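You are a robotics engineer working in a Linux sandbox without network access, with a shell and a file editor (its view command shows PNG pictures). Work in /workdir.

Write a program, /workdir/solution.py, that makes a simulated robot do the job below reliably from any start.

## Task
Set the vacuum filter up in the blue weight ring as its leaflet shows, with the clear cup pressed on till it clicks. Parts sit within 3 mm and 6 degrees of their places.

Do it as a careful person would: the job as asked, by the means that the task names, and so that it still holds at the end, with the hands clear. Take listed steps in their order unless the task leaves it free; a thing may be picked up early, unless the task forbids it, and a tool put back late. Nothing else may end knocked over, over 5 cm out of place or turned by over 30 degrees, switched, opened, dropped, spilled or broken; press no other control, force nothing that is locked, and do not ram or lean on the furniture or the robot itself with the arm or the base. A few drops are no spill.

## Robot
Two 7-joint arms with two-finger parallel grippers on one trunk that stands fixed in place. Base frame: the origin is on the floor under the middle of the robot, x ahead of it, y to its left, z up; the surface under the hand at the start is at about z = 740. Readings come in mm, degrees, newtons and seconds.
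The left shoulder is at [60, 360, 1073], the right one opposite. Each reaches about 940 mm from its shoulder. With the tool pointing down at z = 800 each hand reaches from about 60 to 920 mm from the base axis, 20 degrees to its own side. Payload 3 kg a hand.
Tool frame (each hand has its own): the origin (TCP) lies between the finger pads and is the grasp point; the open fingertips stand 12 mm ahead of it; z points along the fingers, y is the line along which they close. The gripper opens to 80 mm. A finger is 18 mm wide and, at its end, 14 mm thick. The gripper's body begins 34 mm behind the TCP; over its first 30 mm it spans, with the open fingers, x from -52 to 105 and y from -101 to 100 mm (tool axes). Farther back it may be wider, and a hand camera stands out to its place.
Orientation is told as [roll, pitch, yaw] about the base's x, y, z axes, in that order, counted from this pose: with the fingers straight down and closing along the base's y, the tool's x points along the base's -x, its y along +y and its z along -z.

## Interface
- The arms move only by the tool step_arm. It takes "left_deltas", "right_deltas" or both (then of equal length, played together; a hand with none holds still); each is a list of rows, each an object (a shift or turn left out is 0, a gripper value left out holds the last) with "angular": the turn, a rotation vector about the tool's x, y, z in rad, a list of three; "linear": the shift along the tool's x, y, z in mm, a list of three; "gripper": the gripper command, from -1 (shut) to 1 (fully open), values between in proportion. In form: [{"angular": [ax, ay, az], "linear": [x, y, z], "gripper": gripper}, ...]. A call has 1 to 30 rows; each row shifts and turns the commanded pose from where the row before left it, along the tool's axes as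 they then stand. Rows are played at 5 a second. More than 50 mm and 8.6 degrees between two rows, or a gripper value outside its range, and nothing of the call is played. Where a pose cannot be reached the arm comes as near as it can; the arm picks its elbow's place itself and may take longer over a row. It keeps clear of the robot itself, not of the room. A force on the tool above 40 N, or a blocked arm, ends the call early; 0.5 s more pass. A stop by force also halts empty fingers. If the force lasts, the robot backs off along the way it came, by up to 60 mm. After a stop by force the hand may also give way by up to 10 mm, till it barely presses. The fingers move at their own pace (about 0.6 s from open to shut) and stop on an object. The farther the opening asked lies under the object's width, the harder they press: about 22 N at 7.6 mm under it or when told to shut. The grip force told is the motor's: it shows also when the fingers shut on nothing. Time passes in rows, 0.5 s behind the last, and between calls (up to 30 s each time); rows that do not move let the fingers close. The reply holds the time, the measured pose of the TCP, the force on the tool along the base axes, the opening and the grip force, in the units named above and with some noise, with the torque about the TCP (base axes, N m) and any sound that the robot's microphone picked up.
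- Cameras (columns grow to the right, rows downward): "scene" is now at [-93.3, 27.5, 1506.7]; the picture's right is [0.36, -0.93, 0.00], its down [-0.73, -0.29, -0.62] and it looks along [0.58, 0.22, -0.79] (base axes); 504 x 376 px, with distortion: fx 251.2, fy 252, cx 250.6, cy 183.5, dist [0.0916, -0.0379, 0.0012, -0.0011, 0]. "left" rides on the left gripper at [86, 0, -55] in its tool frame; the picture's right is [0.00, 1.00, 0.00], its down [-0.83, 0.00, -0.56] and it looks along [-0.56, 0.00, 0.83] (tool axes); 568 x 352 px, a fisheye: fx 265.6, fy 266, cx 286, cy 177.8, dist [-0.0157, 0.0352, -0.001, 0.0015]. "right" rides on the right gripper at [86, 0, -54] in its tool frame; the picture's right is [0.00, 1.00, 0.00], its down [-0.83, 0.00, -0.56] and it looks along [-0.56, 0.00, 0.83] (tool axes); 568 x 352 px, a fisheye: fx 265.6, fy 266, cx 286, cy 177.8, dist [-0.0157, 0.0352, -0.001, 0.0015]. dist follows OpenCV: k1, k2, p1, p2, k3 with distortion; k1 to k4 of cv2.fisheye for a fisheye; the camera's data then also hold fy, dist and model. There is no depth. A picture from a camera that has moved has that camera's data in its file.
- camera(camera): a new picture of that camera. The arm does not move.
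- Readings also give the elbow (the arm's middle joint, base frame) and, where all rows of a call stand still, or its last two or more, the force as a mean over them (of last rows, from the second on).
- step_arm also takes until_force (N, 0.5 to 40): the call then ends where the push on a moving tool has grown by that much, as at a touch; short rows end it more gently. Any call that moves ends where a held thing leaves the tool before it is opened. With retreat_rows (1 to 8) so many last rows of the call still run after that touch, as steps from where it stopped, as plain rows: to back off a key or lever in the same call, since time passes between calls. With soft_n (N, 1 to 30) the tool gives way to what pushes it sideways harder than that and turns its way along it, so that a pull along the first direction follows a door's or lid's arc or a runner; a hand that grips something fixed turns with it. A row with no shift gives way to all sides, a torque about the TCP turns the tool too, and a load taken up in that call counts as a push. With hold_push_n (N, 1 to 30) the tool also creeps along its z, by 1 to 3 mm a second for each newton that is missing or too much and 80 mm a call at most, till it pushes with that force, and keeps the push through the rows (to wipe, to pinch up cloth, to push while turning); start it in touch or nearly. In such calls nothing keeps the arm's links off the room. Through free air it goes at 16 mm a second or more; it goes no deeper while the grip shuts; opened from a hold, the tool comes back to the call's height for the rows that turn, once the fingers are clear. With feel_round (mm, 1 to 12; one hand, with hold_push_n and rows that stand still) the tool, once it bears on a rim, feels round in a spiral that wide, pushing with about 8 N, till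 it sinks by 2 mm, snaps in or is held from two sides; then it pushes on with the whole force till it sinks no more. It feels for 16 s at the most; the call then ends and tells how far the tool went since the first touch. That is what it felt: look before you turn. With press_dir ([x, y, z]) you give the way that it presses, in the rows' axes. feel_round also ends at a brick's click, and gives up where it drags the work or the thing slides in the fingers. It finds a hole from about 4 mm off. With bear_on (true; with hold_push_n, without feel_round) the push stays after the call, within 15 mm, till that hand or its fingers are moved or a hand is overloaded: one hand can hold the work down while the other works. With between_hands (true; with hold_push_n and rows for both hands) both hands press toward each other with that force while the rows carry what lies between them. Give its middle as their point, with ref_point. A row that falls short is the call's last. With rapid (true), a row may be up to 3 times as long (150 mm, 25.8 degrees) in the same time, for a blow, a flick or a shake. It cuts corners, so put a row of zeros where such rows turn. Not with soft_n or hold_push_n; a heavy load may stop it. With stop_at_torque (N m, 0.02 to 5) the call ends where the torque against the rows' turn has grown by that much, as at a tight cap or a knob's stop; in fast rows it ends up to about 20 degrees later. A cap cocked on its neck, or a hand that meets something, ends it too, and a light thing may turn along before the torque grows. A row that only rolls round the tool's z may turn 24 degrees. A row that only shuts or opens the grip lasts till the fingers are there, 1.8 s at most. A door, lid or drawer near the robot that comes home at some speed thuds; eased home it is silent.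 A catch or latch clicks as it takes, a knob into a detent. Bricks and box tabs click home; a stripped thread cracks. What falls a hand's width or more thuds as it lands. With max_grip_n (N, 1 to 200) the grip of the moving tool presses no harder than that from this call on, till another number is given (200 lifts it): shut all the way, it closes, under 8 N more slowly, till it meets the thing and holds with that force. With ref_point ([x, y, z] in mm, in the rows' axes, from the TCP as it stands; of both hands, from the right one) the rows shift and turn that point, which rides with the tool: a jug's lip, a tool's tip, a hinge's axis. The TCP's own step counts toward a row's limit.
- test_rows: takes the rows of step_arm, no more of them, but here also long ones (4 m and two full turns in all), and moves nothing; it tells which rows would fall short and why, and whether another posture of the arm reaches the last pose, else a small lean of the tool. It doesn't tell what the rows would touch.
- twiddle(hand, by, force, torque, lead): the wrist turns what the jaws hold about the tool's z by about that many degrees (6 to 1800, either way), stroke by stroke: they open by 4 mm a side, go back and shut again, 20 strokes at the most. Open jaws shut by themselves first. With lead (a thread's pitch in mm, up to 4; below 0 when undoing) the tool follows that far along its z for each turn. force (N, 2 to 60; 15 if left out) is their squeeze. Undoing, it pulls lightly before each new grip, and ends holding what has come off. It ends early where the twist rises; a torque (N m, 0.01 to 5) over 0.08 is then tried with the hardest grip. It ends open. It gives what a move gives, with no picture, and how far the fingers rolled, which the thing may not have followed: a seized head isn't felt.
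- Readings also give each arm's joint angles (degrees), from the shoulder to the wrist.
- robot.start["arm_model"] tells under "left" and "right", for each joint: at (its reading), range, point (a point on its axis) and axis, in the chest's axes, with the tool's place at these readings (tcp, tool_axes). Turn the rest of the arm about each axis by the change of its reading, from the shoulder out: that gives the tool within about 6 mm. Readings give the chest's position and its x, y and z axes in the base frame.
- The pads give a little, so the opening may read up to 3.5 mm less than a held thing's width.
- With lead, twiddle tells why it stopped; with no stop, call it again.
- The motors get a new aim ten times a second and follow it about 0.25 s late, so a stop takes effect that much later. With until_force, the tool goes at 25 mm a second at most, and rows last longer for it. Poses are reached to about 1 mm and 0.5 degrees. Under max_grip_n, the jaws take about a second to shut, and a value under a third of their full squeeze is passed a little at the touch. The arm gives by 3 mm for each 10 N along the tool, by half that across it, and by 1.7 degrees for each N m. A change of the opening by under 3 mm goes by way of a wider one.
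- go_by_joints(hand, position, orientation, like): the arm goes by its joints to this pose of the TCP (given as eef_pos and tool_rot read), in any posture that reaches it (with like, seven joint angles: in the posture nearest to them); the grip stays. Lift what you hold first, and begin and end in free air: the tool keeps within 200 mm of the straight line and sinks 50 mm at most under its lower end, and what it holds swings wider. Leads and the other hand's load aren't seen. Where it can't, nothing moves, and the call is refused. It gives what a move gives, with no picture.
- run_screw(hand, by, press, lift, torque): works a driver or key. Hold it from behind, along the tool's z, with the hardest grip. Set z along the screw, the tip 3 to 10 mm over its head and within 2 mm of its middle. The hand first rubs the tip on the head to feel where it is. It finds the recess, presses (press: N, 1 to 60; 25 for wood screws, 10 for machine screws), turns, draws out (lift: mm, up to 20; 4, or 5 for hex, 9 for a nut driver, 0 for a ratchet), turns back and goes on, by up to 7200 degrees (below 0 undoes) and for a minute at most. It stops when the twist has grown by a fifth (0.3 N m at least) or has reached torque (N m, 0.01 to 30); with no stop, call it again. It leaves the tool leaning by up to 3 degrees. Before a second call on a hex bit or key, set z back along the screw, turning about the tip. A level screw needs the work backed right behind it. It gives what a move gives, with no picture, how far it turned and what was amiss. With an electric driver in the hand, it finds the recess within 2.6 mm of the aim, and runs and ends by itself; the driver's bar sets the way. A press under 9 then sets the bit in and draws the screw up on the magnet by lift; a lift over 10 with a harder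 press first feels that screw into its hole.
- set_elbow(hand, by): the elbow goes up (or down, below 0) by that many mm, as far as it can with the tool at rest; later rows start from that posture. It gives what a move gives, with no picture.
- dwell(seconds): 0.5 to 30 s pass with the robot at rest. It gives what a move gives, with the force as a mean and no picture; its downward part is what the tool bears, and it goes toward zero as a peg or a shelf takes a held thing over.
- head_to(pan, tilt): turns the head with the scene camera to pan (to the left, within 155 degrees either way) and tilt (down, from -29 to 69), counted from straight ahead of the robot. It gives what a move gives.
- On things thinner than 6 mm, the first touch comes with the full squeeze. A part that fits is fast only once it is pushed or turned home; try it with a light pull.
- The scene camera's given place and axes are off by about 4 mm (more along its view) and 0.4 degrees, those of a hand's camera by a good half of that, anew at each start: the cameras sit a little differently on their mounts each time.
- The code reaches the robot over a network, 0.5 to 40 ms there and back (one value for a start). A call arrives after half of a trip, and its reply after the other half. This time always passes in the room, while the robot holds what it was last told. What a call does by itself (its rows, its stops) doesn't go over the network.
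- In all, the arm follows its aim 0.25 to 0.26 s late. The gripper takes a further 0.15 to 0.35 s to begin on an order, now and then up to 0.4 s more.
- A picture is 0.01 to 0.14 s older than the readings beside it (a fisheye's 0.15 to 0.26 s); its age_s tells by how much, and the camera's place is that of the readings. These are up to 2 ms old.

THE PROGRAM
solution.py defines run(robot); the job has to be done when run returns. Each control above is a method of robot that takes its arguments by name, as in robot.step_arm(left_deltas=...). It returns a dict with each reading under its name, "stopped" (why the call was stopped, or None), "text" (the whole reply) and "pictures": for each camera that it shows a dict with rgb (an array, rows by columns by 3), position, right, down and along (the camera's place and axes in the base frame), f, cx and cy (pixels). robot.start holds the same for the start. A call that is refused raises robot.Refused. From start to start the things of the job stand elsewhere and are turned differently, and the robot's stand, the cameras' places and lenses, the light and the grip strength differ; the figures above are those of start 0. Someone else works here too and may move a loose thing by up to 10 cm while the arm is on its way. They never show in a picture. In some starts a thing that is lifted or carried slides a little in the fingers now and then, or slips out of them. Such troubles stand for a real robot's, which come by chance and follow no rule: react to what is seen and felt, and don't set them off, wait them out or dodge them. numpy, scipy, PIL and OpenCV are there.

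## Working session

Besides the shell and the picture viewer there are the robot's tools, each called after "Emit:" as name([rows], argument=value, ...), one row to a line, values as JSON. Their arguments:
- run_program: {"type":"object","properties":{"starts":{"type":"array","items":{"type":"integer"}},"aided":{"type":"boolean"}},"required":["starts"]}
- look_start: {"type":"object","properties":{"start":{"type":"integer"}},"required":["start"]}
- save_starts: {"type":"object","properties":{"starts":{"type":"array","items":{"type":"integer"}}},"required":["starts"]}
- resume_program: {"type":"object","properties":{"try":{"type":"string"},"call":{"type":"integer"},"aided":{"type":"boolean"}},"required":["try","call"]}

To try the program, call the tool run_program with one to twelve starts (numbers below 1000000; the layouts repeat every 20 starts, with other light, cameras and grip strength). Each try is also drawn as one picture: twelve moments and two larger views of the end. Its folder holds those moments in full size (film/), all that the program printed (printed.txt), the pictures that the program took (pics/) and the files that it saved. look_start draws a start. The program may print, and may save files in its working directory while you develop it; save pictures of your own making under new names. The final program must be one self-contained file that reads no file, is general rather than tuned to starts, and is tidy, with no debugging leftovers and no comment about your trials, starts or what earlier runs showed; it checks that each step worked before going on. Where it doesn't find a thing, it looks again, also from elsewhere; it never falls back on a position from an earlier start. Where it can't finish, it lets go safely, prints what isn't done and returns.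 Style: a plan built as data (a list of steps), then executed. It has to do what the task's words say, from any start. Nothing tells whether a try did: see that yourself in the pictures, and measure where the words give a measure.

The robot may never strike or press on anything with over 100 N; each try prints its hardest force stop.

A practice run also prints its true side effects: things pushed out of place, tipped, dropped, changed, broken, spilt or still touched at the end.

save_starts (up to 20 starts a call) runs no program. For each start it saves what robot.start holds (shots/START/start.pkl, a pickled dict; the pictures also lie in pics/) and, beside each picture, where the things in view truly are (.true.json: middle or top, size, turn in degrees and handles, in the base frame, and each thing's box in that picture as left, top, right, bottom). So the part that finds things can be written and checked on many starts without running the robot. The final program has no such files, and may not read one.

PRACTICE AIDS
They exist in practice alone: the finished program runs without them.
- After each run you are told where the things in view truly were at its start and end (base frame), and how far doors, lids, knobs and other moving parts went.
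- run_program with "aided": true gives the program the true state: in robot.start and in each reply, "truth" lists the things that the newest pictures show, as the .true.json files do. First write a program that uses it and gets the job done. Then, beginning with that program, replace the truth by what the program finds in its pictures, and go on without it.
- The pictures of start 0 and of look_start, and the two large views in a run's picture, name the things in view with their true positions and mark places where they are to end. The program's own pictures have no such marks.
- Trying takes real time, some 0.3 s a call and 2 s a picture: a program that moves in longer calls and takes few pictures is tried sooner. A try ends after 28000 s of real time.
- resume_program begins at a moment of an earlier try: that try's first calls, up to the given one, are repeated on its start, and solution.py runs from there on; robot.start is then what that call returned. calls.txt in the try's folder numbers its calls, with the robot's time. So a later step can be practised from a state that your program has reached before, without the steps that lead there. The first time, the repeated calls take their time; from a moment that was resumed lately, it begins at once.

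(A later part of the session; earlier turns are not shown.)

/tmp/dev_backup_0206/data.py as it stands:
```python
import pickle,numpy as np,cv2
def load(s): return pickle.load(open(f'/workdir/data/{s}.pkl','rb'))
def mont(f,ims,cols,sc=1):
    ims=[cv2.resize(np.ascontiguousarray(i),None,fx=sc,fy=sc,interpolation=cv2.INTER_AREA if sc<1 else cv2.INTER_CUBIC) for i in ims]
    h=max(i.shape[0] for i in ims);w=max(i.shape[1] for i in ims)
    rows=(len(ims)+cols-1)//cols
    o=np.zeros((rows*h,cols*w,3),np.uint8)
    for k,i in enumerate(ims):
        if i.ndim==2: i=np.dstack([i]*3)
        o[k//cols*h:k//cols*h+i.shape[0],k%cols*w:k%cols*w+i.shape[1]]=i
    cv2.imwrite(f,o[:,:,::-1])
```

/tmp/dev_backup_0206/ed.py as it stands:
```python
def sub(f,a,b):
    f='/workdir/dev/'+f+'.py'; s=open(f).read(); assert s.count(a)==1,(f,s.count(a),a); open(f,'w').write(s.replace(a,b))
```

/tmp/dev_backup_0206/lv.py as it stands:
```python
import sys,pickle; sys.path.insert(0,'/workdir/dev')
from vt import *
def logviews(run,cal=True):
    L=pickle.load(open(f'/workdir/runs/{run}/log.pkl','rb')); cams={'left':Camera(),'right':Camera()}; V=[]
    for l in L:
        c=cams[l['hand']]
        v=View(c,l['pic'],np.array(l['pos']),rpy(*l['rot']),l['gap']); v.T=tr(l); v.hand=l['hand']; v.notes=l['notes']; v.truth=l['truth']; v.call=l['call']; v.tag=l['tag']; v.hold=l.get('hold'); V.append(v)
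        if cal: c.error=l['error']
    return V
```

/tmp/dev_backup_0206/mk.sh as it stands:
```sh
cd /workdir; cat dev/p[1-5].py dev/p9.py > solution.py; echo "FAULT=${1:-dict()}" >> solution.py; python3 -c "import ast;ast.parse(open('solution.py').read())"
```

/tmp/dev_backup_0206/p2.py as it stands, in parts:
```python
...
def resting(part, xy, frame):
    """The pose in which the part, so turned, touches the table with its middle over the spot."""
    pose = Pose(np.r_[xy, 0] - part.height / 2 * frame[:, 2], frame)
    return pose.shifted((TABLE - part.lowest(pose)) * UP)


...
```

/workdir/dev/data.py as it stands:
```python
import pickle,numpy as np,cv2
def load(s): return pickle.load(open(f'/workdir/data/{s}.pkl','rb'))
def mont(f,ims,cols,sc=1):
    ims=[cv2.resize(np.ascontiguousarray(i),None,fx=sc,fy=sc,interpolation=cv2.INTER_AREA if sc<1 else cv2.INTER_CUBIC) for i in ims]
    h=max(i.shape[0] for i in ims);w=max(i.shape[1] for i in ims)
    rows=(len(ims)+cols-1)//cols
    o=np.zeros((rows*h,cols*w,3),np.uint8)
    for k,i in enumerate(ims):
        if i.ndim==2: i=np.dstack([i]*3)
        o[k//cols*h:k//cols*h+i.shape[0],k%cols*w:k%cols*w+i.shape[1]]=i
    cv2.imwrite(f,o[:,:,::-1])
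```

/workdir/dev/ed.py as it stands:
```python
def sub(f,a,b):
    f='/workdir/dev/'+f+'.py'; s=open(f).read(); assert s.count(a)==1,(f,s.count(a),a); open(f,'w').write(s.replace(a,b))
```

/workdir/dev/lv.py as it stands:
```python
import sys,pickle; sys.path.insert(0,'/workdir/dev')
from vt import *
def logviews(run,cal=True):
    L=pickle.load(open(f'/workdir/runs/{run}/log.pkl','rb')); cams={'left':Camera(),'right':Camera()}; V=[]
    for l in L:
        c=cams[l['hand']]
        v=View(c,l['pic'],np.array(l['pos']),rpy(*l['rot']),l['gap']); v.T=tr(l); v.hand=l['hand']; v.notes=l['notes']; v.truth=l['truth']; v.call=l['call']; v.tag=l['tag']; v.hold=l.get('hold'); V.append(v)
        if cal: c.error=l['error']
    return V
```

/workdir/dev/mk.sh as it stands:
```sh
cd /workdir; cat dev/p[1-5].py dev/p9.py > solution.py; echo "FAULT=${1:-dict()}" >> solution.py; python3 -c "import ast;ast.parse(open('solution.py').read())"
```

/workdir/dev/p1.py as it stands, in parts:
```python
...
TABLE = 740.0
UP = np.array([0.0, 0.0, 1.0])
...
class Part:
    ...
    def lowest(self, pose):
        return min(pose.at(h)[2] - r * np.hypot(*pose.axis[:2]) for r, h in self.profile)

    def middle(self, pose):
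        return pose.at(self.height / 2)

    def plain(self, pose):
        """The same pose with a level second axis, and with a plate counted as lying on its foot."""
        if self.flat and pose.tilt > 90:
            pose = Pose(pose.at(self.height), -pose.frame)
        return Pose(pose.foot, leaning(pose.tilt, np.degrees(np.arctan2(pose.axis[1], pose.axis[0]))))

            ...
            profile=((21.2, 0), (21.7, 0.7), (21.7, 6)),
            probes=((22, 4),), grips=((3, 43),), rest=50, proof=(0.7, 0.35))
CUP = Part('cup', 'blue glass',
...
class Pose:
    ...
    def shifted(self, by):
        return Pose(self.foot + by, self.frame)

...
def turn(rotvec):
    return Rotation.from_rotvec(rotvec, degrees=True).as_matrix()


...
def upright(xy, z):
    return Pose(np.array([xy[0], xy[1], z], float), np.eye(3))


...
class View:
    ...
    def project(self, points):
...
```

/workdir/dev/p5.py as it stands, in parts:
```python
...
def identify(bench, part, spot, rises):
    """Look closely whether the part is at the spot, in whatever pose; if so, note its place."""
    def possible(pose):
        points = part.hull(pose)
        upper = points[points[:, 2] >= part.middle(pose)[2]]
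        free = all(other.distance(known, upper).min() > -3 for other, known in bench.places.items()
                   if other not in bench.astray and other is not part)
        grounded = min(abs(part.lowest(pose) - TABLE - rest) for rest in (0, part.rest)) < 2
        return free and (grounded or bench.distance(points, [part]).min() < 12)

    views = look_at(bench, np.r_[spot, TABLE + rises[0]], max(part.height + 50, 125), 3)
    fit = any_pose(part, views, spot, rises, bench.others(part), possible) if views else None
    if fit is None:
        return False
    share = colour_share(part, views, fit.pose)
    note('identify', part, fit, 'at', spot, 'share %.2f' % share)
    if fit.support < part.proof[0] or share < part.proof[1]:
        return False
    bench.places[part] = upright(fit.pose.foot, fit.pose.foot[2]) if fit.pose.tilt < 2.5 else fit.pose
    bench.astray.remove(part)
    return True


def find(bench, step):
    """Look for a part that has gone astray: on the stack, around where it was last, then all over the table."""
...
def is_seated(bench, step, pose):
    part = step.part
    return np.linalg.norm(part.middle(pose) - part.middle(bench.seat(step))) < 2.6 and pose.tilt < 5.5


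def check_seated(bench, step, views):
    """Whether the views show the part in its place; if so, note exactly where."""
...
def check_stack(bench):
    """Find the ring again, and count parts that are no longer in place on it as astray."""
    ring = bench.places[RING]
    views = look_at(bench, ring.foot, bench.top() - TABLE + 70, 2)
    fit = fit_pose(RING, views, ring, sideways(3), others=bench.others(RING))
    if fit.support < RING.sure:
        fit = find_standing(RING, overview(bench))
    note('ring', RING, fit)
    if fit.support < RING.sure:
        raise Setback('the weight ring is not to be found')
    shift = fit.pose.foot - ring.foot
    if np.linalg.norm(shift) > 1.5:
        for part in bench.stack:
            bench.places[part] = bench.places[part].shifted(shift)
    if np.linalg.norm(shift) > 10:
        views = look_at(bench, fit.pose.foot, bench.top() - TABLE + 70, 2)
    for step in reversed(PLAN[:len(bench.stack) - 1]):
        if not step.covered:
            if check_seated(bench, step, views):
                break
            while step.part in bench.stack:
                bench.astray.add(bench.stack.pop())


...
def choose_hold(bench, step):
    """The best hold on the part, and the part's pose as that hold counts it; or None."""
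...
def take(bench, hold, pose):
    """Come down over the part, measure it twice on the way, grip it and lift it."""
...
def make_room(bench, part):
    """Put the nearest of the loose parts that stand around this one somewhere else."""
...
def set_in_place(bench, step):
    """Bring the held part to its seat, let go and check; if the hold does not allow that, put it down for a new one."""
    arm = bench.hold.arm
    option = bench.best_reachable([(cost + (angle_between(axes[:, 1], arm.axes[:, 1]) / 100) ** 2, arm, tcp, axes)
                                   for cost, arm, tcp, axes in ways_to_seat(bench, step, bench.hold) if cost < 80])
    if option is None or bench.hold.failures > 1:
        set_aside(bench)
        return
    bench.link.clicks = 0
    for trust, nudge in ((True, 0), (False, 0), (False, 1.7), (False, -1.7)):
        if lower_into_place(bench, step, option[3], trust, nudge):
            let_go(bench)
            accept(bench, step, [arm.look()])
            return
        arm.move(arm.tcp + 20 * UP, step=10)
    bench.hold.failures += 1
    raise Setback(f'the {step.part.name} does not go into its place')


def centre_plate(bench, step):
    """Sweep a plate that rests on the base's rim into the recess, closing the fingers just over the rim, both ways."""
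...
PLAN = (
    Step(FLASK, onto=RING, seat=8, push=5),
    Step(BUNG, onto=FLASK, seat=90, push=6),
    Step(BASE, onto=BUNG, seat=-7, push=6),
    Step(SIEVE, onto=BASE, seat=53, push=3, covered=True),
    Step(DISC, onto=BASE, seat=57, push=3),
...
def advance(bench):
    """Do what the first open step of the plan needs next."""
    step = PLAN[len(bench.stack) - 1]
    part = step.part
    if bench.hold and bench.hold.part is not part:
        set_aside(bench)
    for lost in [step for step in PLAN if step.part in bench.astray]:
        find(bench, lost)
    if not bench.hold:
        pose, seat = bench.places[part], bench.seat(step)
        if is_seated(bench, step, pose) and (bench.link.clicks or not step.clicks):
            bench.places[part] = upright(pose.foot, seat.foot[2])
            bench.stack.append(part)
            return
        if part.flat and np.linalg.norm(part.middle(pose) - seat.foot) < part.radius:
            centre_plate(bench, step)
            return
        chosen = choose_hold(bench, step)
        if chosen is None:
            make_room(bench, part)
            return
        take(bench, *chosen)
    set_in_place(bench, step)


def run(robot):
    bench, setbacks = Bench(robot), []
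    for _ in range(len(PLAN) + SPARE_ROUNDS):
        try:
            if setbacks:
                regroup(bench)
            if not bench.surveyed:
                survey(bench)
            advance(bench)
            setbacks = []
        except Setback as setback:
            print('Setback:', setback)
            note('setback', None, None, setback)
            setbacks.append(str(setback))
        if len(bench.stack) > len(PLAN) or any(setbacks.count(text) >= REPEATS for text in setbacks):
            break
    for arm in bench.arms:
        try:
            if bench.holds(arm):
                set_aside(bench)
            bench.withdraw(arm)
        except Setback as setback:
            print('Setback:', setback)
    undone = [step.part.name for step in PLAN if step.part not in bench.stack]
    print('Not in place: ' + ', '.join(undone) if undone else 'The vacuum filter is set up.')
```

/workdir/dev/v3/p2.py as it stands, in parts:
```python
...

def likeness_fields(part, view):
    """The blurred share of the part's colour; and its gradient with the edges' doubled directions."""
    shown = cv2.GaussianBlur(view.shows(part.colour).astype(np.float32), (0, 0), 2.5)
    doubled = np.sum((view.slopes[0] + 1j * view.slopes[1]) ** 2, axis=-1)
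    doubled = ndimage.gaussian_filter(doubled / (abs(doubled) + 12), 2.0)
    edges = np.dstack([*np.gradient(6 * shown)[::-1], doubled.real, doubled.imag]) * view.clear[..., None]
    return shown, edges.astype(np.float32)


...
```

```bash
cd /workdir; for s in 104 108 105; do echo == $s; sed -n '/INJECT/,$p' runs/031_start$s/notes.txt | grep -vE ' (free|slid|target|look) ' | cut -c1-180 | head -34; done
```

```text
== 104
   INJECT drop sieve [431.2, -35.3, 925.9] ['heard: thud']
   [call 190 t 289] [] the held thing left the tool [381.2, 498.4, 1081.9] [431.1, -35.1, 925.8]
 190 v27  setback              the right hand has lost what it held
 203 v29  ring     weight ring sup 0.81/291 foot [315.9  45.5 740. ] tilt 0.0 err [-0.1 -0.5 -0.4] ttilt 0
 203 v29  placed   funnel base sup 0.73/528 foot [315.4  44.9 831.4] tilt 0.9 err [-0.2  0.2  0.2] ttilt 0 true [316.  45. 861.] off [-0.1 -0.4  0.4]
 230 v35  identify sieve       sup 0.88/302 foot [430.  -35.1 740. ] tilt 0.0 err [ 0.  -0.1 -0.1] ttilt 0 at [431.4 -35. ] share 0.99
 231 v35  grasp    sieve       direct_holds right cost 29.9 [  0.  10. 110.] lean 10 43
 256 v38  down     sieve       off [ 0.1 -0.9  0.7] True clicks 0 force [0.2, 0.3, 0.4]
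 260 v39  placed   sieve       sup 0.93/141 foot [317.   46.5 883.5] tilt 1.5 err [ 0.   0.5 -0.7] ttilt 0 true [317.  46. 886.] off [ 0.7  1.  -0.5]
 261 v39  grasp    filter disc direct_holds right cost 3.6 [0. 0. 0.] lean 0 43
   INJECT drop filter disc [368.4, -13.3, 923.8] ['heard: thud']
   [call 283 t 433] [] the held thing left the tool [381.2, 498.4, 1081.9] [368.4, -13.2, 923.8]
 283 v41  setback              the right hand has lost what it held
 296 v43  ring     weight ring sup 0.92/291 foot [315.9  45.5 740. ] tilt 0.0 err [-0.1 -0.5 -0.4] ttilt 0
 296 v43  placed   funnel base sup 0.59/456 foot [311.4  45.3 830. ] tilt 4.9 err [-2.   0.3 -1.4] ttilt 0 true [316.  45. 861.] off [-2.  -0.3 -1.2]
 323 v49  identify filter disc sup 0.70/264 foot [428.3 -79.4 740.2] tilt 5.5 err [ 0.4 -0.7  0.1] ttilt 180 at [428.6 -75.7] share 0.53
 338 v52  identify filter disc sup 0.35/372 foot [ 424.4 -132.4  777.2] tilt 17.9 err [ -3.8 -54.3  37. ] ttilt 180 at [ 431.1 -120.7] share 0.41
 366 v58  unreach              right [405.2 193.5 865. ] [  0.    0.  151.6] right hand would fall short: row 5, 6, 7, 8, 9, 10, 11 (row 5: joint 1 at its end (1 is at the shoulder
 367 v58  unreach              right [330.  211.4 865. ] [0.  0.  1.6] right hand would fall short: row 4, 5, 6, 7, 8, 9, 10 (row 4: joint 1 at its end (1 is at the shoulder); shor
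 368 v58  unreach              right [351.  177.3 905. ] [ 0.   0.  61.6] right hand would fall short: row 4, 5, 6, 7, 8, 9, 10 (row 4: joint 1 at its end (1 is at the shoulder); s
 369 v58  unreach              right [371.1 172.5 905. ] [ 0.   0.  91.6] right hand would fall short: row 4, 5, 6, 7, 8, 9, 10 (row 4: joint 1 at its end (1 is at the shoulder); s
 370 v58  unreach              right [335.9 191.6 905. ] [ 0.   0.  31.6] right hand would fall short: row 4, 5, 6, 7, 8, 9, 10 (row 4: joint 1 at its end (1 is at the shoulder); s
 371 v58  unreach              right [390.9 178.4 905. ] [  0.    0.  121.6] right hand would fall short: row 4, 5, 6, 7, 8, 9, 10 (row 4: joint 1 at its end (1 is at the shoulder)
 372 v58  unreach              right [410.  213.6 865. ] [   0.     0.  -178.4] right hand would fall short: row 5, 6, 7, 8, 9, 10, 11, 12 (row 5: joint 1 at its end (1 is at the s
 373 v58  unreach              right [466.7 160.1 865. ] [  0.    0.  151.6] right hand would fall short: row 5, 6, 7, 8, 9, 10, 11 (row 5: joint 1 at its end (1 is at the shoulder
 374 v58  unreach              right [405.2 193.5 905. ] [  0.    0.  151.6] right hand would fall short: row 5, 6, 7, 8, 9, 10, 11 (row 5: joint 1 at its end (1 is at the shoulder
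 375 v58  unreach              right [330.  211.4 905. ] [0.  0.  1.6] right hand would fall short: row 4, 5, 6, 7, 8, 9, 10 (row 4: joint 1 at its end (1 is at the shoulder); shor
 376 v58  unreach              right [334.8 231.5 865. ] [  0.    0.  -28.4] right hand would fall short: row 4, 5, 6, 7, 8, 9, 10 (row 4: joint 1 at its end (1 is at the shoulder)
 377 v58  unreach              right [317.6 115.8 905. ] [ 0.   0.  61.6] right hand would fall short: row 6, 7 (row 6: joint 1 at its end (1 is at the shoulder); short by 57.0 mm 
 378 v58  unreach              right [351.  177.3 945. ] [ 0.   0.  61.6] right hand would fall short: row 4, 5, 6, 7, 8 (row 4: joint 1 at its end (1 is at the shoulder); short by
 379 v58  unreach              right [371.1 172.5 945. ] [ 0.   0.  91.6] right hand would fall short: row 4, 5, 6, 7, 8 (row 4: joint 1 at its end (1 is at the shoulder); short by
 385 v59  unreach              right [330.  211.4 865. ] [0.  0.  1.6] right hand would fall short: row 2, 3, 4, 5, 6, 7, 8 (row 2: joint 1 at its end (1 is at the shoulder); short
 386 v59  unreach              right [410.  213.6 865. ] [   0.     0.  -178.4] right hand would fall short: row 2, 3, 4, 5, 6, 7 (row 2: joint 1 at its end (1 is at the shoulder);
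 387 v59  unreach              right [330.  211.4 905. ] [0.  0.  1.6] right hand would fall short: row 2, 3, 4, 5, 6, 7, 8 (row 2: joint 1 at its end (1 is at the shoulder); short
== 108
   INJECT drop filter disc [513.1, -215.8, 818.0] []
   [call 222 t 326] [] the held thing left the tool [513.1, -215.8, 818.0] [381.4, -501.5, 1079.7]
 222 v31  setback              the left hand has lost what it held
 235 v33  ring     weight ring sup 0.92/299 foot [489.3 -50.1 740. ] tilt 0.0 err [ 0.3 -0.1 -0.4] ttilt 0
 235 v33  placed   funnel base sup 0.55/461 foot [485.8 -49.1 828.9] tilt 5.2 err [-1.5 -0.3 -2.4] ttilt 0 true [490. -49. 861.] off [-1.6  0.5 -2.2]
 235 v33  placed   bung        sup 0.91/63 foot [490.4 -49.6 838.1] tilt 0.8 err [0.2 0.3 0.6] ttilt 0 true [490. -50. 849.] off [ 0.5 -0.1  0.1]
 248 v36  identify funnel base sup 0.77/644 foot [490.4 -49.  831.6] tilt 0.1 err [0.4 0.  0.4] ttilt 0 at [490.2 -49.7] share 0.30
 280 v42  identify sieve       sup 0.77/395 foot [ 512.3 -214.3  792.1] tilt 4.1 err [  22.3 -165.2  -92. ] ttilt 0 at [ 514.7 -214. ] share 0.00
 334 v54  identify sieve       sup 0.18/329 foot [184.9 126.2 740. ] tilt 0.0 err [-305.1  175.2 -144.1] ttilt 0 at [217.5 117.5] share 0.00
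 352 v57  identify sieve       sup 0.46/292 foot [393.7 440.5 757.4] tilt 53.6 err [ -97.8  489.6 -127.5] ttilt 0 at [365.  467.5] share 0.16
 366 v60  identify sieve       sup 0.51/307 foot [511.2 117.4 753.7] tilt 21.4 err [  21.3  167.1 -130.6] ttilt 0 at [517.5 107.5] share 0.00
 381 v63  identify sieve       sup 0.59/263 foot [842.7  72.2 760.6] tilt 97.4 err [ 350.9  121.5 -125.6] ttilt 0 at [807.5  77.5] share 0.58
 381 v63  setback              the sieve is not to be found
 394 v65  ring     weight ring sup 0.93/338 foot [488.9 -50.3 740. ] tilt 0.0 err [-0.1 -0.3 -0.4] ttilt 0
 394 v65  placed   bung        sup 0.65/86 foot [490.3 -49.6 838.2] tilt 0.8 err [0.1 0.4 0.7] ttilt 0 true [490. -50. 849.] off [ 0.4 -0.1  0.2]
 427 v71  identify sieve       sup 0.72/398 foot [ 512.3 -214.3  791.9] tilt 4.3 err [  22.2 -165.1  -92.3] ttilt 0 at [ 514.7 -214. ] share 0.00
 428 v71  unreach              right [476.4 107.2 865. ] [ 0.   0.  16.5] right hand would fall short: row 5, 6 (row 5: joint 1 at its end (1 is at the shoulder); short by 64.0 mm 
 445 v74  identify sieve       sup 0.45/316 foot [516.7 114.  753. ] tilt 20.8 err [  27.4  163.2 -131.3] ttilt 0 at [514.7 118.5] share 0.00
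 487 v83  identify sieve       sup 0.38/351 foot [484.6 490.4 752. ] tilt 32.7 err [  -4.5  539.8 -132.5] ttilt 0 at [490.  507.5] share 0.67
 503 v86  identify sieve       sup 0.21/248 foot [358.1 484.7 740. ] tilt 0.0 err [-131.9  533.7 -144.1] ttilt 0 at [330. 455.] share 0.56
 518 v89  identify sieve       sup 0.34/301 foot [376.8 513.3 760.4] tilt 85.5 err [-111.3  562.2 -125.5] ttilt 0 at [357.5 502.5] share 0.00
 532 v92  identify sieve       sup 0.30/344 foot [378.3 569.8 761.8] tilt 91.9 err [-109.8  618.7 -124.3] ttilt 0 at [365.  557.5] share 0.33
 532 v92  setback              the sieve is not to be found
 545 v94  ring     weight ring sup 0.92/334 foot [489.2 -49.9 740. ] tilt 0.0 err [ 0.2  0.1 -0.4] ttilt 0
 545 v94  placed   bung        sup 0.69/84 foot [490.4 -49.6 838.4] tilt 1.0 err [0.2 0.5 0.9] ttilt 0 true [490. -50. 849.] off [0.5 0.1 0.4]
 577 v100 identify sieve       sup 0.82/392 foot [ 512.2 -214.3  792.2] tilt 3.8 err [  22.1 -165.2  -91.9] ttilt 0 at [ 514.7 -214. ] share 0.00
 597 v103 identify sieve       sup 0.51/318 foot [511.6 105.9 752. ] tilt 18.2 err [  21.6  154.4 -132.2] ttilt 0 at [514.7 121. ] share 0.00
 641 v112 identify sieve       sup 0.30/324 foot [377.  567.5 760.1] tilt 87.6 err [-111.1  616.5 -125.8] ttilt 0 at [365. 555.] share 0.33
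 654 v115 identify sieve       sup 0.62/294 foot [841.   73.8 761.9] tilt 97.7 err [ 349.2  123.  -124.4] ttilt 0 at [862.5  75. ] share 0.73
 654 v115 setback              the sieve is not to be found
== 105
   INJECT drop sieve [508.3, -249.7, 924.7] []
   [call 187 t 287] [] the held thing left the tool [378.2, 498.3, 1080.8] [508.3, -249.7, 924.7]
 187 v27  setback              the right hand has lost what it held
 200 v29  ring     weight ring sup 0.91/299 foot [ 433.7 -119.9  740. ] tilt 0.0 err [-0.3  0.1 -0.4] ttilt 0
 200 v29  placed   funnel base sup 0.81/525 foot [ 434.2 -120.   831.3] tilt 0.1 err [ 0.2 -1.   0.1] ttilt 0 true [ 434. -119.  861.] off [-0.1  0.4  0.3]
 231 v35  identify sieve       sup 0.96/206 foot [ 533.7 -125.2  740.8] tilt 4.7 err [-0.5  0.8  0.7] ttilt 180 at [ 533.5 -124.9] share 0.66
 232 v35  grasp    sieve       direct_holds right cost 55.7 [ -1.  -5. 157.] lean 10 43
 247 v37  gap      sieve       0.0
 247 v37  setback              the fingers did not get hold of the sieve
 260 v39  ring     weight ring sup 0.85/299 foot [ 433.8 -119.8  740. ] tilt 0.0 err [-0.2  0.2 -0.4] ttilt 0
 260 v39  placed   funnel base sup 0.71/523 foot [ 434.9 -119.3  831.2] tilt 0.3 err [ 0.8 -0.3 -0. ] ttilt 0 true [ 434. -119.  861.] off [0.4 1.1 0.2]
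 290 v45  identify sieve       sup 0.86/211 foot [ 527.8 -142.   741.5] tilt 5.9 err [0.6 0.1 1.3] ttilt 180 at [ 528.5 -140.2] share 0.66
 291 v45  grasp    sieve       direct_holds right cost 42.0 [  1.  -4. 160.] lean 10 43
 306 v47  gap      sieve       0.1
 306 v47  setback              the fingers did not get hold of the sieve
 319 v49  ring     weight ring sup 0.88/298 foot [ 433.9 -120.1  740. ] tilt 0.0 err [-0.1 -0.1 -0.4] ttilt 0
 319 v49  placed   funnel base sup 0.65/517 foot [ 435.  -119.7  831.2] tilt 0.3 err [ 0.9 -0.6 -0. ] ttilt 0 true [ 434. -119.  861.] off [0.5 0.8 0.2]
 348 v55  identify sieve       sup 0.87/240 foot [ 526.4 -147.8  741. ] tilt 5.0 err [0.3 0.3 0.9] ttilt 180 at [ 527.6 -146.9] share 0.71
 349 v55  grasp    sieve       direct_holds right cost 73.7 [  2.  -5. 154.] lean 10 43
 378 v58  down     sieve       off [ 0.2 -0.   0.5] True clicks 0 force [-0.5, -0.8, -0.4]
 382 v59  placed   sieve       sup 0.79/80 foot [ 434.8 -120.5  884.3] tilt 2.5 err [ 0.8 -0.5  0.2] ttilt 180 true [ 434. -120.  886.] off [ 0.3 -1.6  0.3]
 383 v59  grasp    filter disc direct_holds right cost 11.8 [ 0.  0. 50.] lean 0 43
   INJECT drop filter disc [441.1, -264.3, 898.4] ['heard: thud']
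   [call 401 t 638] [] the held thing left the tool [378.2, 498.3, 1080.8] [441.1, -264.2, 898.4]
 401 v61  setback              the right hand has lost what it held
 413 v63  ring     weight ring sup 0.89/295 foot [ 433.5 -120.   740. ] tilt 0.0 err [-0.5 -0.  -0.4] ttilt 0
 413 v63  placed   funnel base sup 0.63/442 foot [ 432.1 -122.1  830.8] tilt 2.9 err [-0.7 -1.2 -0.5] ttilt 0 true [ 434. -120.  861.] off [-1.1 -0.8 -0.3]
 441 v69  identify filter disc sup 0.72/378 foot [ 442.6 -263.9  790. ] tilt 0.0 err [0.6 0.1 0. ] ttilt 0 at [ 441.4 -263.8] share 0.53
 442 v69  grasp    filter disc direct_holds right cost 11.9 [ 0.  0. 70.] lean 0 43
 469 v72  down     filter disc off [1.  0.6 0.6] True clicks 0 force [-1.1, -0.4, 0.6]
 473 v73  placed   filter disc sup 0.83/139 foot [ 435.1 -119.7  890.2] tilt 3.5 err [0.3 0.3 2.2] ttilt 0 true [ 435. -120.  891.] off [ 0.4 -0.1  2.2]
 477 v73  grasp    cup         direct_holds left cost 3.5 [ -0.   0. -40.] lean 0 48.5
   [call 502 t 798] ['heard: snap'] stopped in row 8 (left hand): the force on the tool changed by as much [434.8, -120.4, 933.8] [381.1, -502.0, 1080.3]
 502 v76  down     cup         off [ 0.9 -0.7  0.9] True clicks 1 force [-0.1, -0.2, -0.4]
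```

```bash
cd /workdir; grep -h 'identify filter' runs/0[23]*/notes.txt | cut -c1-150; echo; grep -h 'identify sieve' runs/0[23]*/notes.txt | awk '{print $6, $NF, $0}' | cut -c1-120 | sort -r | head -24; cat dev/t13.py | head -40
```

```text
 271 v40  identify filter disc sup 0.84/329 foot [514.3  48.2 890.9] tilt 3.8 err [-0.6  0.   0.9] ttilt 5 at [513.5  44.6] share 0.57
 313 v49  identify filter disc sup 0.80/299 foot [482.2 -64.1 743.6] tilt 6.0 err [-0.5 -0.1  3.6] ttilt 180 at [483.1 -62.6] share 0.58
 323 v49  identify filter disc sup 0.70/264 foot [428.3 -79.4 740.2] tilt 5.5 err [ 0.4 -0.7  0.1] ttilt 180 at [428.6 -75.7] share 0.53
 338 v52  identify filter disc sup 0.35/372 foot [ 424.4 -132.4  777.2] tilt 17.9 err [ -3.8 -54.3  37. ] ttilt 180 at [ 431.1 -120.7] share 0.41
 413 v61  identify filter disc sup 0.52/118 foot [358.2 216.7 745.9] tilt 8.5 err [-69.9 295.2   5.8] ttilt 180 at [370.  212.5] share 0.00
 431 v64  identify filter disc sup 0.42/324 foot [217.4 -48.7 760. ] tilt 60.9 err [-207.9   30.3   18.4] ttilt 180 at [207.5 -67.5] share 0.00
 448 v67  identify filter disc sup 0.62/365 foot [ 390.1 -434.7  778.5] tilt 0.5 err [ -37.9 -355.7   38.5] ttilt 180 at [ 387.5 -430. ] share 0.00
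 465 v70  identify filter disc sup 0.36/349 foot [416.3 335.7 752.5] tilt 36.9 err [-13.3 413.9  11.9] ttilt 180 at [407.5 352.5] share 0.35
 510 v78  identify filter disc sup 0.48/327 foot [427.9 -78.6 740. ] tilt 0.0 err [-0.1  0.4  0. ] ttilt 180 at [428.6 -75.7] share 0.65
 526 v81  identify filter disc sup 0.35/365 foot [ 406.7 -136.9  765.9] tilt 98.4 err [-18.4 -57.8  22.4] ttilt 180 at [ 431.1 -118.2] share 0.45
 571 v90  identify filter disc sup 0.24/265 foot [336.9 529.8 740. ] tilt 0.0 err [-91.1 608.8   0. ] ttilt 180 at [330.  507.5] share 0.00
 585 v93  identify filter disc sup 0.33/357 foot [403.4 499.6 757.1] tilt 41.6 err [-26.4 577.6  16.3] ttilt 180 at [385.  477.5] share 0.00
 603 v96  identify filter disc sup 0.45/253 foot [359.2 215.9 749.6] tilt 13.3 err [-68.9 295.6   9.5] ttilt 180 at [360.  222.5] share 0.00
 621 v99  identify filter disc sup 0.19/412 foot [388.3 527.  790. ] tilt 0.0 err [-39.7 606.   50. ] ttilt 180 at [385. 530.] share 0.00
 666 v107 identify filter disc sup 0.50/325 foot [427.7 -79.  740. ] tilt 0.0 err [-0.3 -0.   0. ] ttilt 180 at [428.6 -75.7] share 0.67
 682 v110 identify filter disc sup 0.25/321 foot [ 425.3 -131.8  740. ] tilt 0.0 err [ -2.7 -52.8   0. ] ttilt 180 at [ 431.1 -118.2] share 0.22
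 725 v119 identify filter disc sup 0.16/329 foot [384.4 500.9 740. ] tilt 0.0 err [-43.6 579.9   0. ] ttilt 180 at [397.5 507.5] share 0.00
 738 v122 identify filter disc sup 0.34/338 foot [335.  545.2 747.8] tilt 20.1 err [-92.6 625.1   7.6] ttilt 180 at [332.5 557.5] share 0.00
 441 v69  identify filter disc sup 0.72/378 foot [ 442.6 -263.9  790. ] tilt 0.0 err [0.6 0.1 0. ] ttilt 0 at [ 441.4 -263.8] share 0.53
 268 v39  identify filter disc sup 0.84/317 foot [550.4 -48.8 742.8] tilt 7.9 err [-0.3  0.5  2.8] ttilt 0 at [550.7 -48.2] share 0.58
 246 v39  identify filter disc sup 0.76/402 foot [ 459.5 -134.9  790. ] tilt 0.0 err [0.5 0.1 0. ] ttilt 0 at [ 459.  -134.8] share 0.77

0.98/199 0.00  588 v103 identify sieve       sup 0.98/199 foot [517.1  42.7 893.1] tilt 8.9 err [ 2.9 -2.1  8.9] ttilt 0
0.97/197 0.00  277 v42  identify sieve       sup 0.97/197 foot [517.4  43.  893.4] tilt 10.0 err [ 3.1 -1.9  9.2] ttilt 
0.96/206 0.66  231 v35  identify sieve       sup 0.96/206 foot [ 533.7 -125.2  740.8] tilt 4.7 err [-0.5  0.8  0.7] ttil
0.90/174 0.00  428 v74  identify sieve       sup 0.90/174 foot [517.4  42.5 893. ] tilt 10.4 err [ 3.1 -2.3  8.8] ttilt 
0.88/339 0.00  431 v70  identify sieve       sup 0.88/339 foot [511.5 158.3 892.3] tilt 6.4 err [3.3 1.2 8.1] ttilt 0 at
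0.88/337 0.00  251 v40  identify sieve       sup 0.88/337 foot [511.5 158.4 892.5] tilt 7.0 err [3.3 1.3 8.3] ttilt 0 at
0.88/302 0.99  230 v35  identify sieve       sup 0.88/302 foot [430.  -35.1 740. ] tilt 0.0 err [ 0.  -0.1 -0.1] ttilt 0
0.87/240 0.71  348 v55  identify sieve       sup 0.87/240 foot [ 526.4 -147.8  741. ] tilt 5.0 err [0.3 0.3 0.9] ttilt 1
0.87/212 0.00  300 v49  identify sieve       sup 0.87/212 foot [511.6 159.5 891.8] tilt 3.9 err [4.5 3.5 7.6] ttilt 0 at
0.86/211 0.66  290 v45  identify sieve       sup 0.86/211 foot [ 527.8 -142.   741.5] tilt 5.9 err [0.6 0.1 1.3] ttilt 1
0.82/392 0.00  577 v100 identify sieve       sup 0.82/392 foot [ 512.2 -214.3  792.2] tilt 3.8 err [  22.1 -165.2  -91.9
0.82/30 0.83  473 v79  identify sieve       sup 0.82/30 foot [470.2 165.7 740. ] tilt 0.0 err [ -37.8    8.7 -144.1] tti
0.77/395 0.00  280 v42  identify sieve       sup 0.77/395 foot [ 512.3 -214.3  792.1] tilt 4.1 err [  22.3 -165.2  -92. 
0.72/398 0.00  427 v71  identify sieve       sup 0.72/398 foot [ 512.3 -214.3  791.9] tilt 4.3 err [  22.2 -165.1  -92.3
0.69/349 0.00  705 v127 identify sieve       sup 0.69/349 foot [339.1  30.2 750.7] tilt 5.3 err [-174.9  -15.  -133.5] t
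0.63/271 0.65  411 v73  identify sieve       sup 0.63/271 foot [832.6 154.9 760.8] tilt 98.0 err [ 323.7   -1.  -125.5] 
0.62/294 0.73  654 v115 identify sieve       sup 0.62/294 foot [841.   73.8 761.9] tilt 97.7 err [ 349.2  123.  -124.4] 
0.60/206 0.00  675 v121 identify sieve       sup 0.60/206 foot [238.9 492.5 760.2] tilt 70.6 err [-276.3  446.2 -125.2] 
0.59/263 0.58  381 v63  identify sieve       sup 0.59/263 foot [842.7  72.2 760.6] tilt 97.4 err [ 350.9  121.5 -125.6] 
0.59/102 0.41  459 v76  identify sieve       sup 0.59/102 foot [555.4 154.1 762.2] tilt 87.3 err [  45.8   -2.  -123.7] 
0.58/370 0.76  356 v60  identify sieve       sup 0.58/370 foot [ 446.1 -442.3  766. ] tilt 47.5 err [ -68.9 -486.4 -118.
0.52/333 0.00  453 v80  identify sieve       sup 0.52/333 foot [ 387.1 -149.   753.8] tilt 21.4 err [-126.9 -194.7 -130.
0.51/318 0.00  597 v103 identify sieve       sup 0.51/318 foot [511.6 105.9 752. ] tilt 18.2 err [  21.6  154.4 -132.2] 
0.51/307 0.00  366 v60  identify sieve       sup 0.51/307 foot [511.2 117.4 753.7] tilt 21.4 err [  21.3  167.1 -130.6] 
# offline: how often is a moved / fallen part graspable
from lv import *
import time
for _p in '45': exec(open(f'/workdir/dev/p{_p}.py').read())
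LAST=[]
def note(*a,**k): LAST[:]=a
class R:
    Refused=KeyError
    start={s+k:v for s in('left','right') for k,v in {'_joint angles':[0]*7,'_eef_pos':[380,500*(1 if s=='left' else -1),1080],'_tool_rot':[0,0,0],'_finger_gap':80}.items()}
Arm.reaches=lambda s,t,a:True
Bench.make_way=lambda s,a:None
def setup(run):
    V=logviews(run); T={}; things={}
    for v in V[:14]:
        for p,c in v.T.items(): T.setdefault(p,c)
        for t in v.truth: things.setdefault((t['name'],tuple(t['centre'])),t)
    b=Bench(R()); b.places={p:upright(T[p],TABLE+p.rest) for p in T}; b.clutter=Clutter(V[:6],b.places); return b,list(things.values())
def free(b,things,part,pose):
    P=part.hull(pose)
    if b.distance_to_parts(P*[1,1,0]+[0,0,745],[part]).min()<3: return False
    for t in things:
        if t['name'] in TN or 'size' not in t: continue
        a=np.radians(t.get('yaw',0)); d=P[:,:2]-t['centre'][:2]; u=d@[np.cos(a),np.sin(a)]; w=d@[-np.sin(a),np.cos(a)]
        if np.any((abs(u)<t['size'][0]/2+3)&(abs(w)<t['size'][1]/2+3)): return False
    return P[:,0].min()>b.clutter.front-30
if __name__=='__main__':
  rng=np.random.default_rng(int(sys.argv[1])); lying=sys.argv[2]=='1'
  for run in sys.argv[3:]:
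    run=run.rstrip('/').split('/')[-1]; b,things=setup(run); o=[]
    for step in PLAN:
        part=step.part; home=b.places[part]
        for k in range(3):
            for _ in range(100):
                a=rng.uniform(0,6.28); xy=home.foot[:2]+rng.uniform(50,100)*np.array([np.cos(a),np.sin(a)])
                tilt=rng.choice(part.tilts[1:] or (0,)) if lying else 0
                pose=resting(part,xy,leaning(tilt,rng.uniform(0,360)))
                if free(b,things,part,pose): break
            else: continue
            b.places[part]=pose; t0=time.time()
            try: choose_hold(b,step); r='%s %s %s'%(LAST[3][:3],LAST[5],LAST[7])
```

```bash
cd /workdir; cat dev/vt.py; python3 - <<'EOF'
import sys; sys.path.insert(0,'dev')
from lv import *
V=logviews('031_start104')
tiles=[]
for i in (47,48,49,76,77,78,40,41):
    v=V[i]; c=np.array([428,-79,743.]) if i>42 else np.array([433,-127,793.])
    px=v.project(c[None])[0].astype(int); r=50
    im=cv2.getRectSubPix(v.rgb,(2*r,2*r),tuple(map(float,px)))
    im=cv2.resize(im,None,fx=3.6,fy=3.6,interpolation=cv2.INTER_CUBIC)
    tiles.append((im*1.15).clip(0,255).astype(np.uint8))
cv2.imwrite('out/a.png',np.vstack([np.hstack(tiles[:4]),np.hstack(tiles[4:])])[...,::-1])
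EOF
```

```text
import sys; sys.path.insert(0,'/workdir/dev')
from data import *
exec(open('/workdir/dev/p1.py').read())
import os
for _p in '23': exec(open(f'/workdir/dev/p{_p}.py').read())
np.set_printoptions(precision=2,suppress=True,linewidth=200)
def rpy(r,p,y): return Rotation.from_euler('xyz',[r,p,y],degrees=True).as_matrix()@np.diag([-1.,1.,-1.])
TN={'flask weight ring':RING,'side-arm flask':FLASK,'rubber bung':BUNG,'funnel base':BASE,'sieve plate':SIEVE,'filter disc':DISC,'funnel cup':CUP,'funnel lid':LID}
def tr(l):
    o={}
    for t in l['truth']:
        if t['name'] in TN:
            c=np.array(t['centre'][:2])
            if TN[t['name']] is FLASK: a=np.radians(t['yaw']); c=c-2.5*np.array([np.cos(a),np.sin(a)])
            o[TN[t['name']]]=c
    return o
def views(s):
    L=load(s); cams={'left':Camera(),'right':Camera()}; V=[]
    for l in L[:-1]:
        v=View(cams[l['hand']],l['pic'],np.array(l['pos']),rpy(*l['rot']),l['gap']); v.tag=l['tag']; v.T=tr(l); v.hand=l['hand']; V.append(v)
    return V
def cal(V):
    C=[v for v in V if v.tag=='cal']
    g=likely_places(RING,C,TABLE,C[0].T[RING]-40,C[0].T[RING]+40)[0][1]
    return calibrate(C[0].camera,C,upright(g,TABLE))
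def draw(v,part,pose,half=None,sc=5,others=(),gain=1.0,dots=True):
    P,T=edge_points(part,pose,v,others); uv=v.project(pose.place(P))
    c=(uv.max(0)+uv.min(0))/2 if len(uv) else v.project(pose.foot); half=half or (np.ptp(uv,axis=0).max()/2+8 if len(uv) else 40)
    sc=200/half
    g=np.stack(np.meshgrid(np.arange(400)/sc-half,np.arange(400)/sc-half),-1)
    q=(c-g).astype(np.float32); im=cv2.remap(v.rgb/v.camera.table_rgb,q[...,0],q[...,1],cv2.INTER_CUBIC)
    im=np.clip(110+(im-np.median(im))*110*gain if gain!=1 else im*110,0,255).astype(np.uint8)
    if dots:
        for p in (c-uv+half)*sc: cv2.circle(im,(int(round(p[0])),int(round(p[1]))),1,(255,255,0),-1)
    return im
TAG={k:v for k,v in TN.items()}
```

View /workdir/out/a.png

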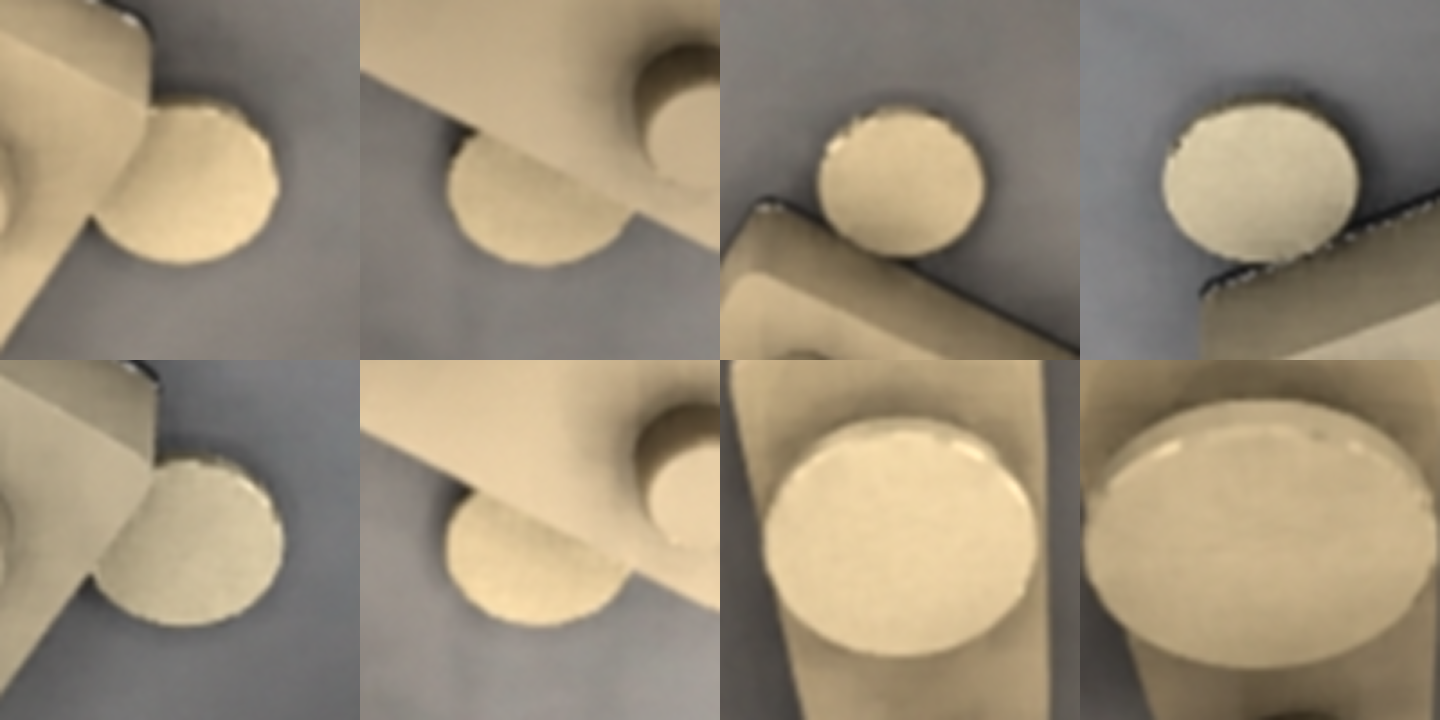

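```bash
cd /workdir/dev; python3 - <<'EOF'
from ed import sub
sub('p1',"rest=50, proof=(0.7, 0.35))","rest=50, sure=0.45, proof=(0.45, 0.45))")
sub('p2',"""def likeness_fields(part, view):""",'''def at_rest(part, pose):
    """The pose in which the part rests on the table or on its stand, if the measured one is nearly that."""
    pose = part.plain(pose)
    ways = [(tilt, 0) for tilt in part.tilts] + [(0, part.rest)]
    for tilt, rise in sorted(ways, key=lambda way: abs(way[0] - pose.tilt)):
        if abs(tilt - pose.tilt) < 9 and abs(part.lowest(pose) - TABLE - rise) < 3:
            frame = pose.frame @ turn([0, tilt - pose.tilt, 0])
            return resting(part, part.middle(pose)[:2], frame).shifted(rise * UP)
    return upright(pose.foot, pose.foot[2]) if pose.tilt < 2.5 else pose


def likeness_fields(part, view):''')
sub('p5',"""    bench.places[part] = upright(fit.pose.foot, fit.pose.foot[2]) if fit.pose.tilt < 2.5 else fit.pose
""","""    bench.places[part] = at_rest(part, fit.pose)
""")
sub('p5',"""        if not step.covered:
            if check_seated(bench, step, views):
                break
            while step.part in bench.stack:
                bench.astray.add(bench.stack.pop())
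""","""        if check_seated(bench, step, views):
            break
        while step.part in bench.stack and not step.covered:
            bench.astray.add(bench.stack.pop())
""")
sub('p5',"""    bench.link.clicks = 0
    for trust""","""    if step.clicks:
        bench.link.clicks = 0
    for trust""")
sub('p5',"""    for lost in [step for step in PLAN if step.part in bench.astray]:
        find(bench, lost)
    if not bench.hold:
        pose, seat = bench.places[part], bench.seat(step)
        if is_seated(bench, step, pose) and (bench.link.clicks or not step.clicks):
            bench.places[part] = upright(pose.foot, seat.foot[2])
            bench.stack.append(part)
            return
        if part.flat and np.linalg.norm(part.middle(pose) - seat.foot) < part.radius:
            centre_plate(bench, step)
            return
        chosen = choose_hold(bench, step)
        if chosen is None:
            make_room(bench, part)
            return
        take(bench, *chosen)
    set_in_place(bench, step)
""","""    if part in bench.astray:
        find(bench, step)
    pose, seat = bench.places.get(part), bench.seat(step).foot
    if pose and is_seated(bench, step, pose) and (bench.link.clicks or not step.clicks):
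        bench.places[part] = upright(pose.foot, seat[2])
        bench.stack.append(part)
        return
    for later in PLAN:
        if later.part in bench.astray:
            find(bench, later)
    if bench.hold:
        set_in_place(bench, step)
    elif part.flat and np.linalg.norm(part.middle(pose) - seat) < part.radius:
        centre_plate(bench, step)
    elif chosen := choose_hold(bench, step):
        take(bench, *chosen)
        set_in_place(bench, step)
    else:
        make_room(bench, part)
""")
sub('p5',"""    undone = [step.part.name for step in PLAN if step.part not in bench.stack]
    print('Not in place: ' + ', '.join(undone) if undone else 'The vacuum filter is set up.')
""","""    undone = [step.part.name for step in PLAN if step.part not in bench.stack]
    if undone:
        print('Not in place:', ', '.join(undone))
    elif not bench.link.clicks:
        print('All parts are in place and the cup was pressed on, but no click was heard.')
    else:
        print('The vacuum filter is set up.')
""")
EOF
cd ..; python3 --version; grep -h -E 'look +filter|placed +filter|slid +filter' runs/03*/notes.txt | awk '{print $3, $7}' | sort | awk '{a[$1]=a[$1]" "$2} END{for(k in a) print k, substr(a[k],1,200)}'; sh dev/mk.sh "dict(drop={'sieve':.5,'filter disc':.7},where=(0,1),seed=3)"
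```

```text
Python 3.13.15
placed  0.66/260 0.70/93 0.74/125 0.76/216 0.77/120 0.77/133 0.78/263 0.78/93 0.82/113 0.83/139 0.85/142 0.86/140 0.86/141 0.86/143 0.86/143 0.95/135 0.99/132
slid  0.66/95 0.68/99 0.87/76 0.93/76 0.95/78 0.95/83 0.96/76 0.97/76 0.98/76 0.98/77 0.98/79 0.98/79 0.99/76 1.00/75
look  0.74/144 0.75/139 0.80/143 0.81/143 0.83/138 0.83/139 0.85/137 0.85/140 0.85/143 0.85/143 0.85/143 0.87/139 0.87/141 0.88/139 0.89/142 0.89/142 0.90/133 0.91/139 0.92/138 0.92/141 0.92/142 0.92/142 0
```

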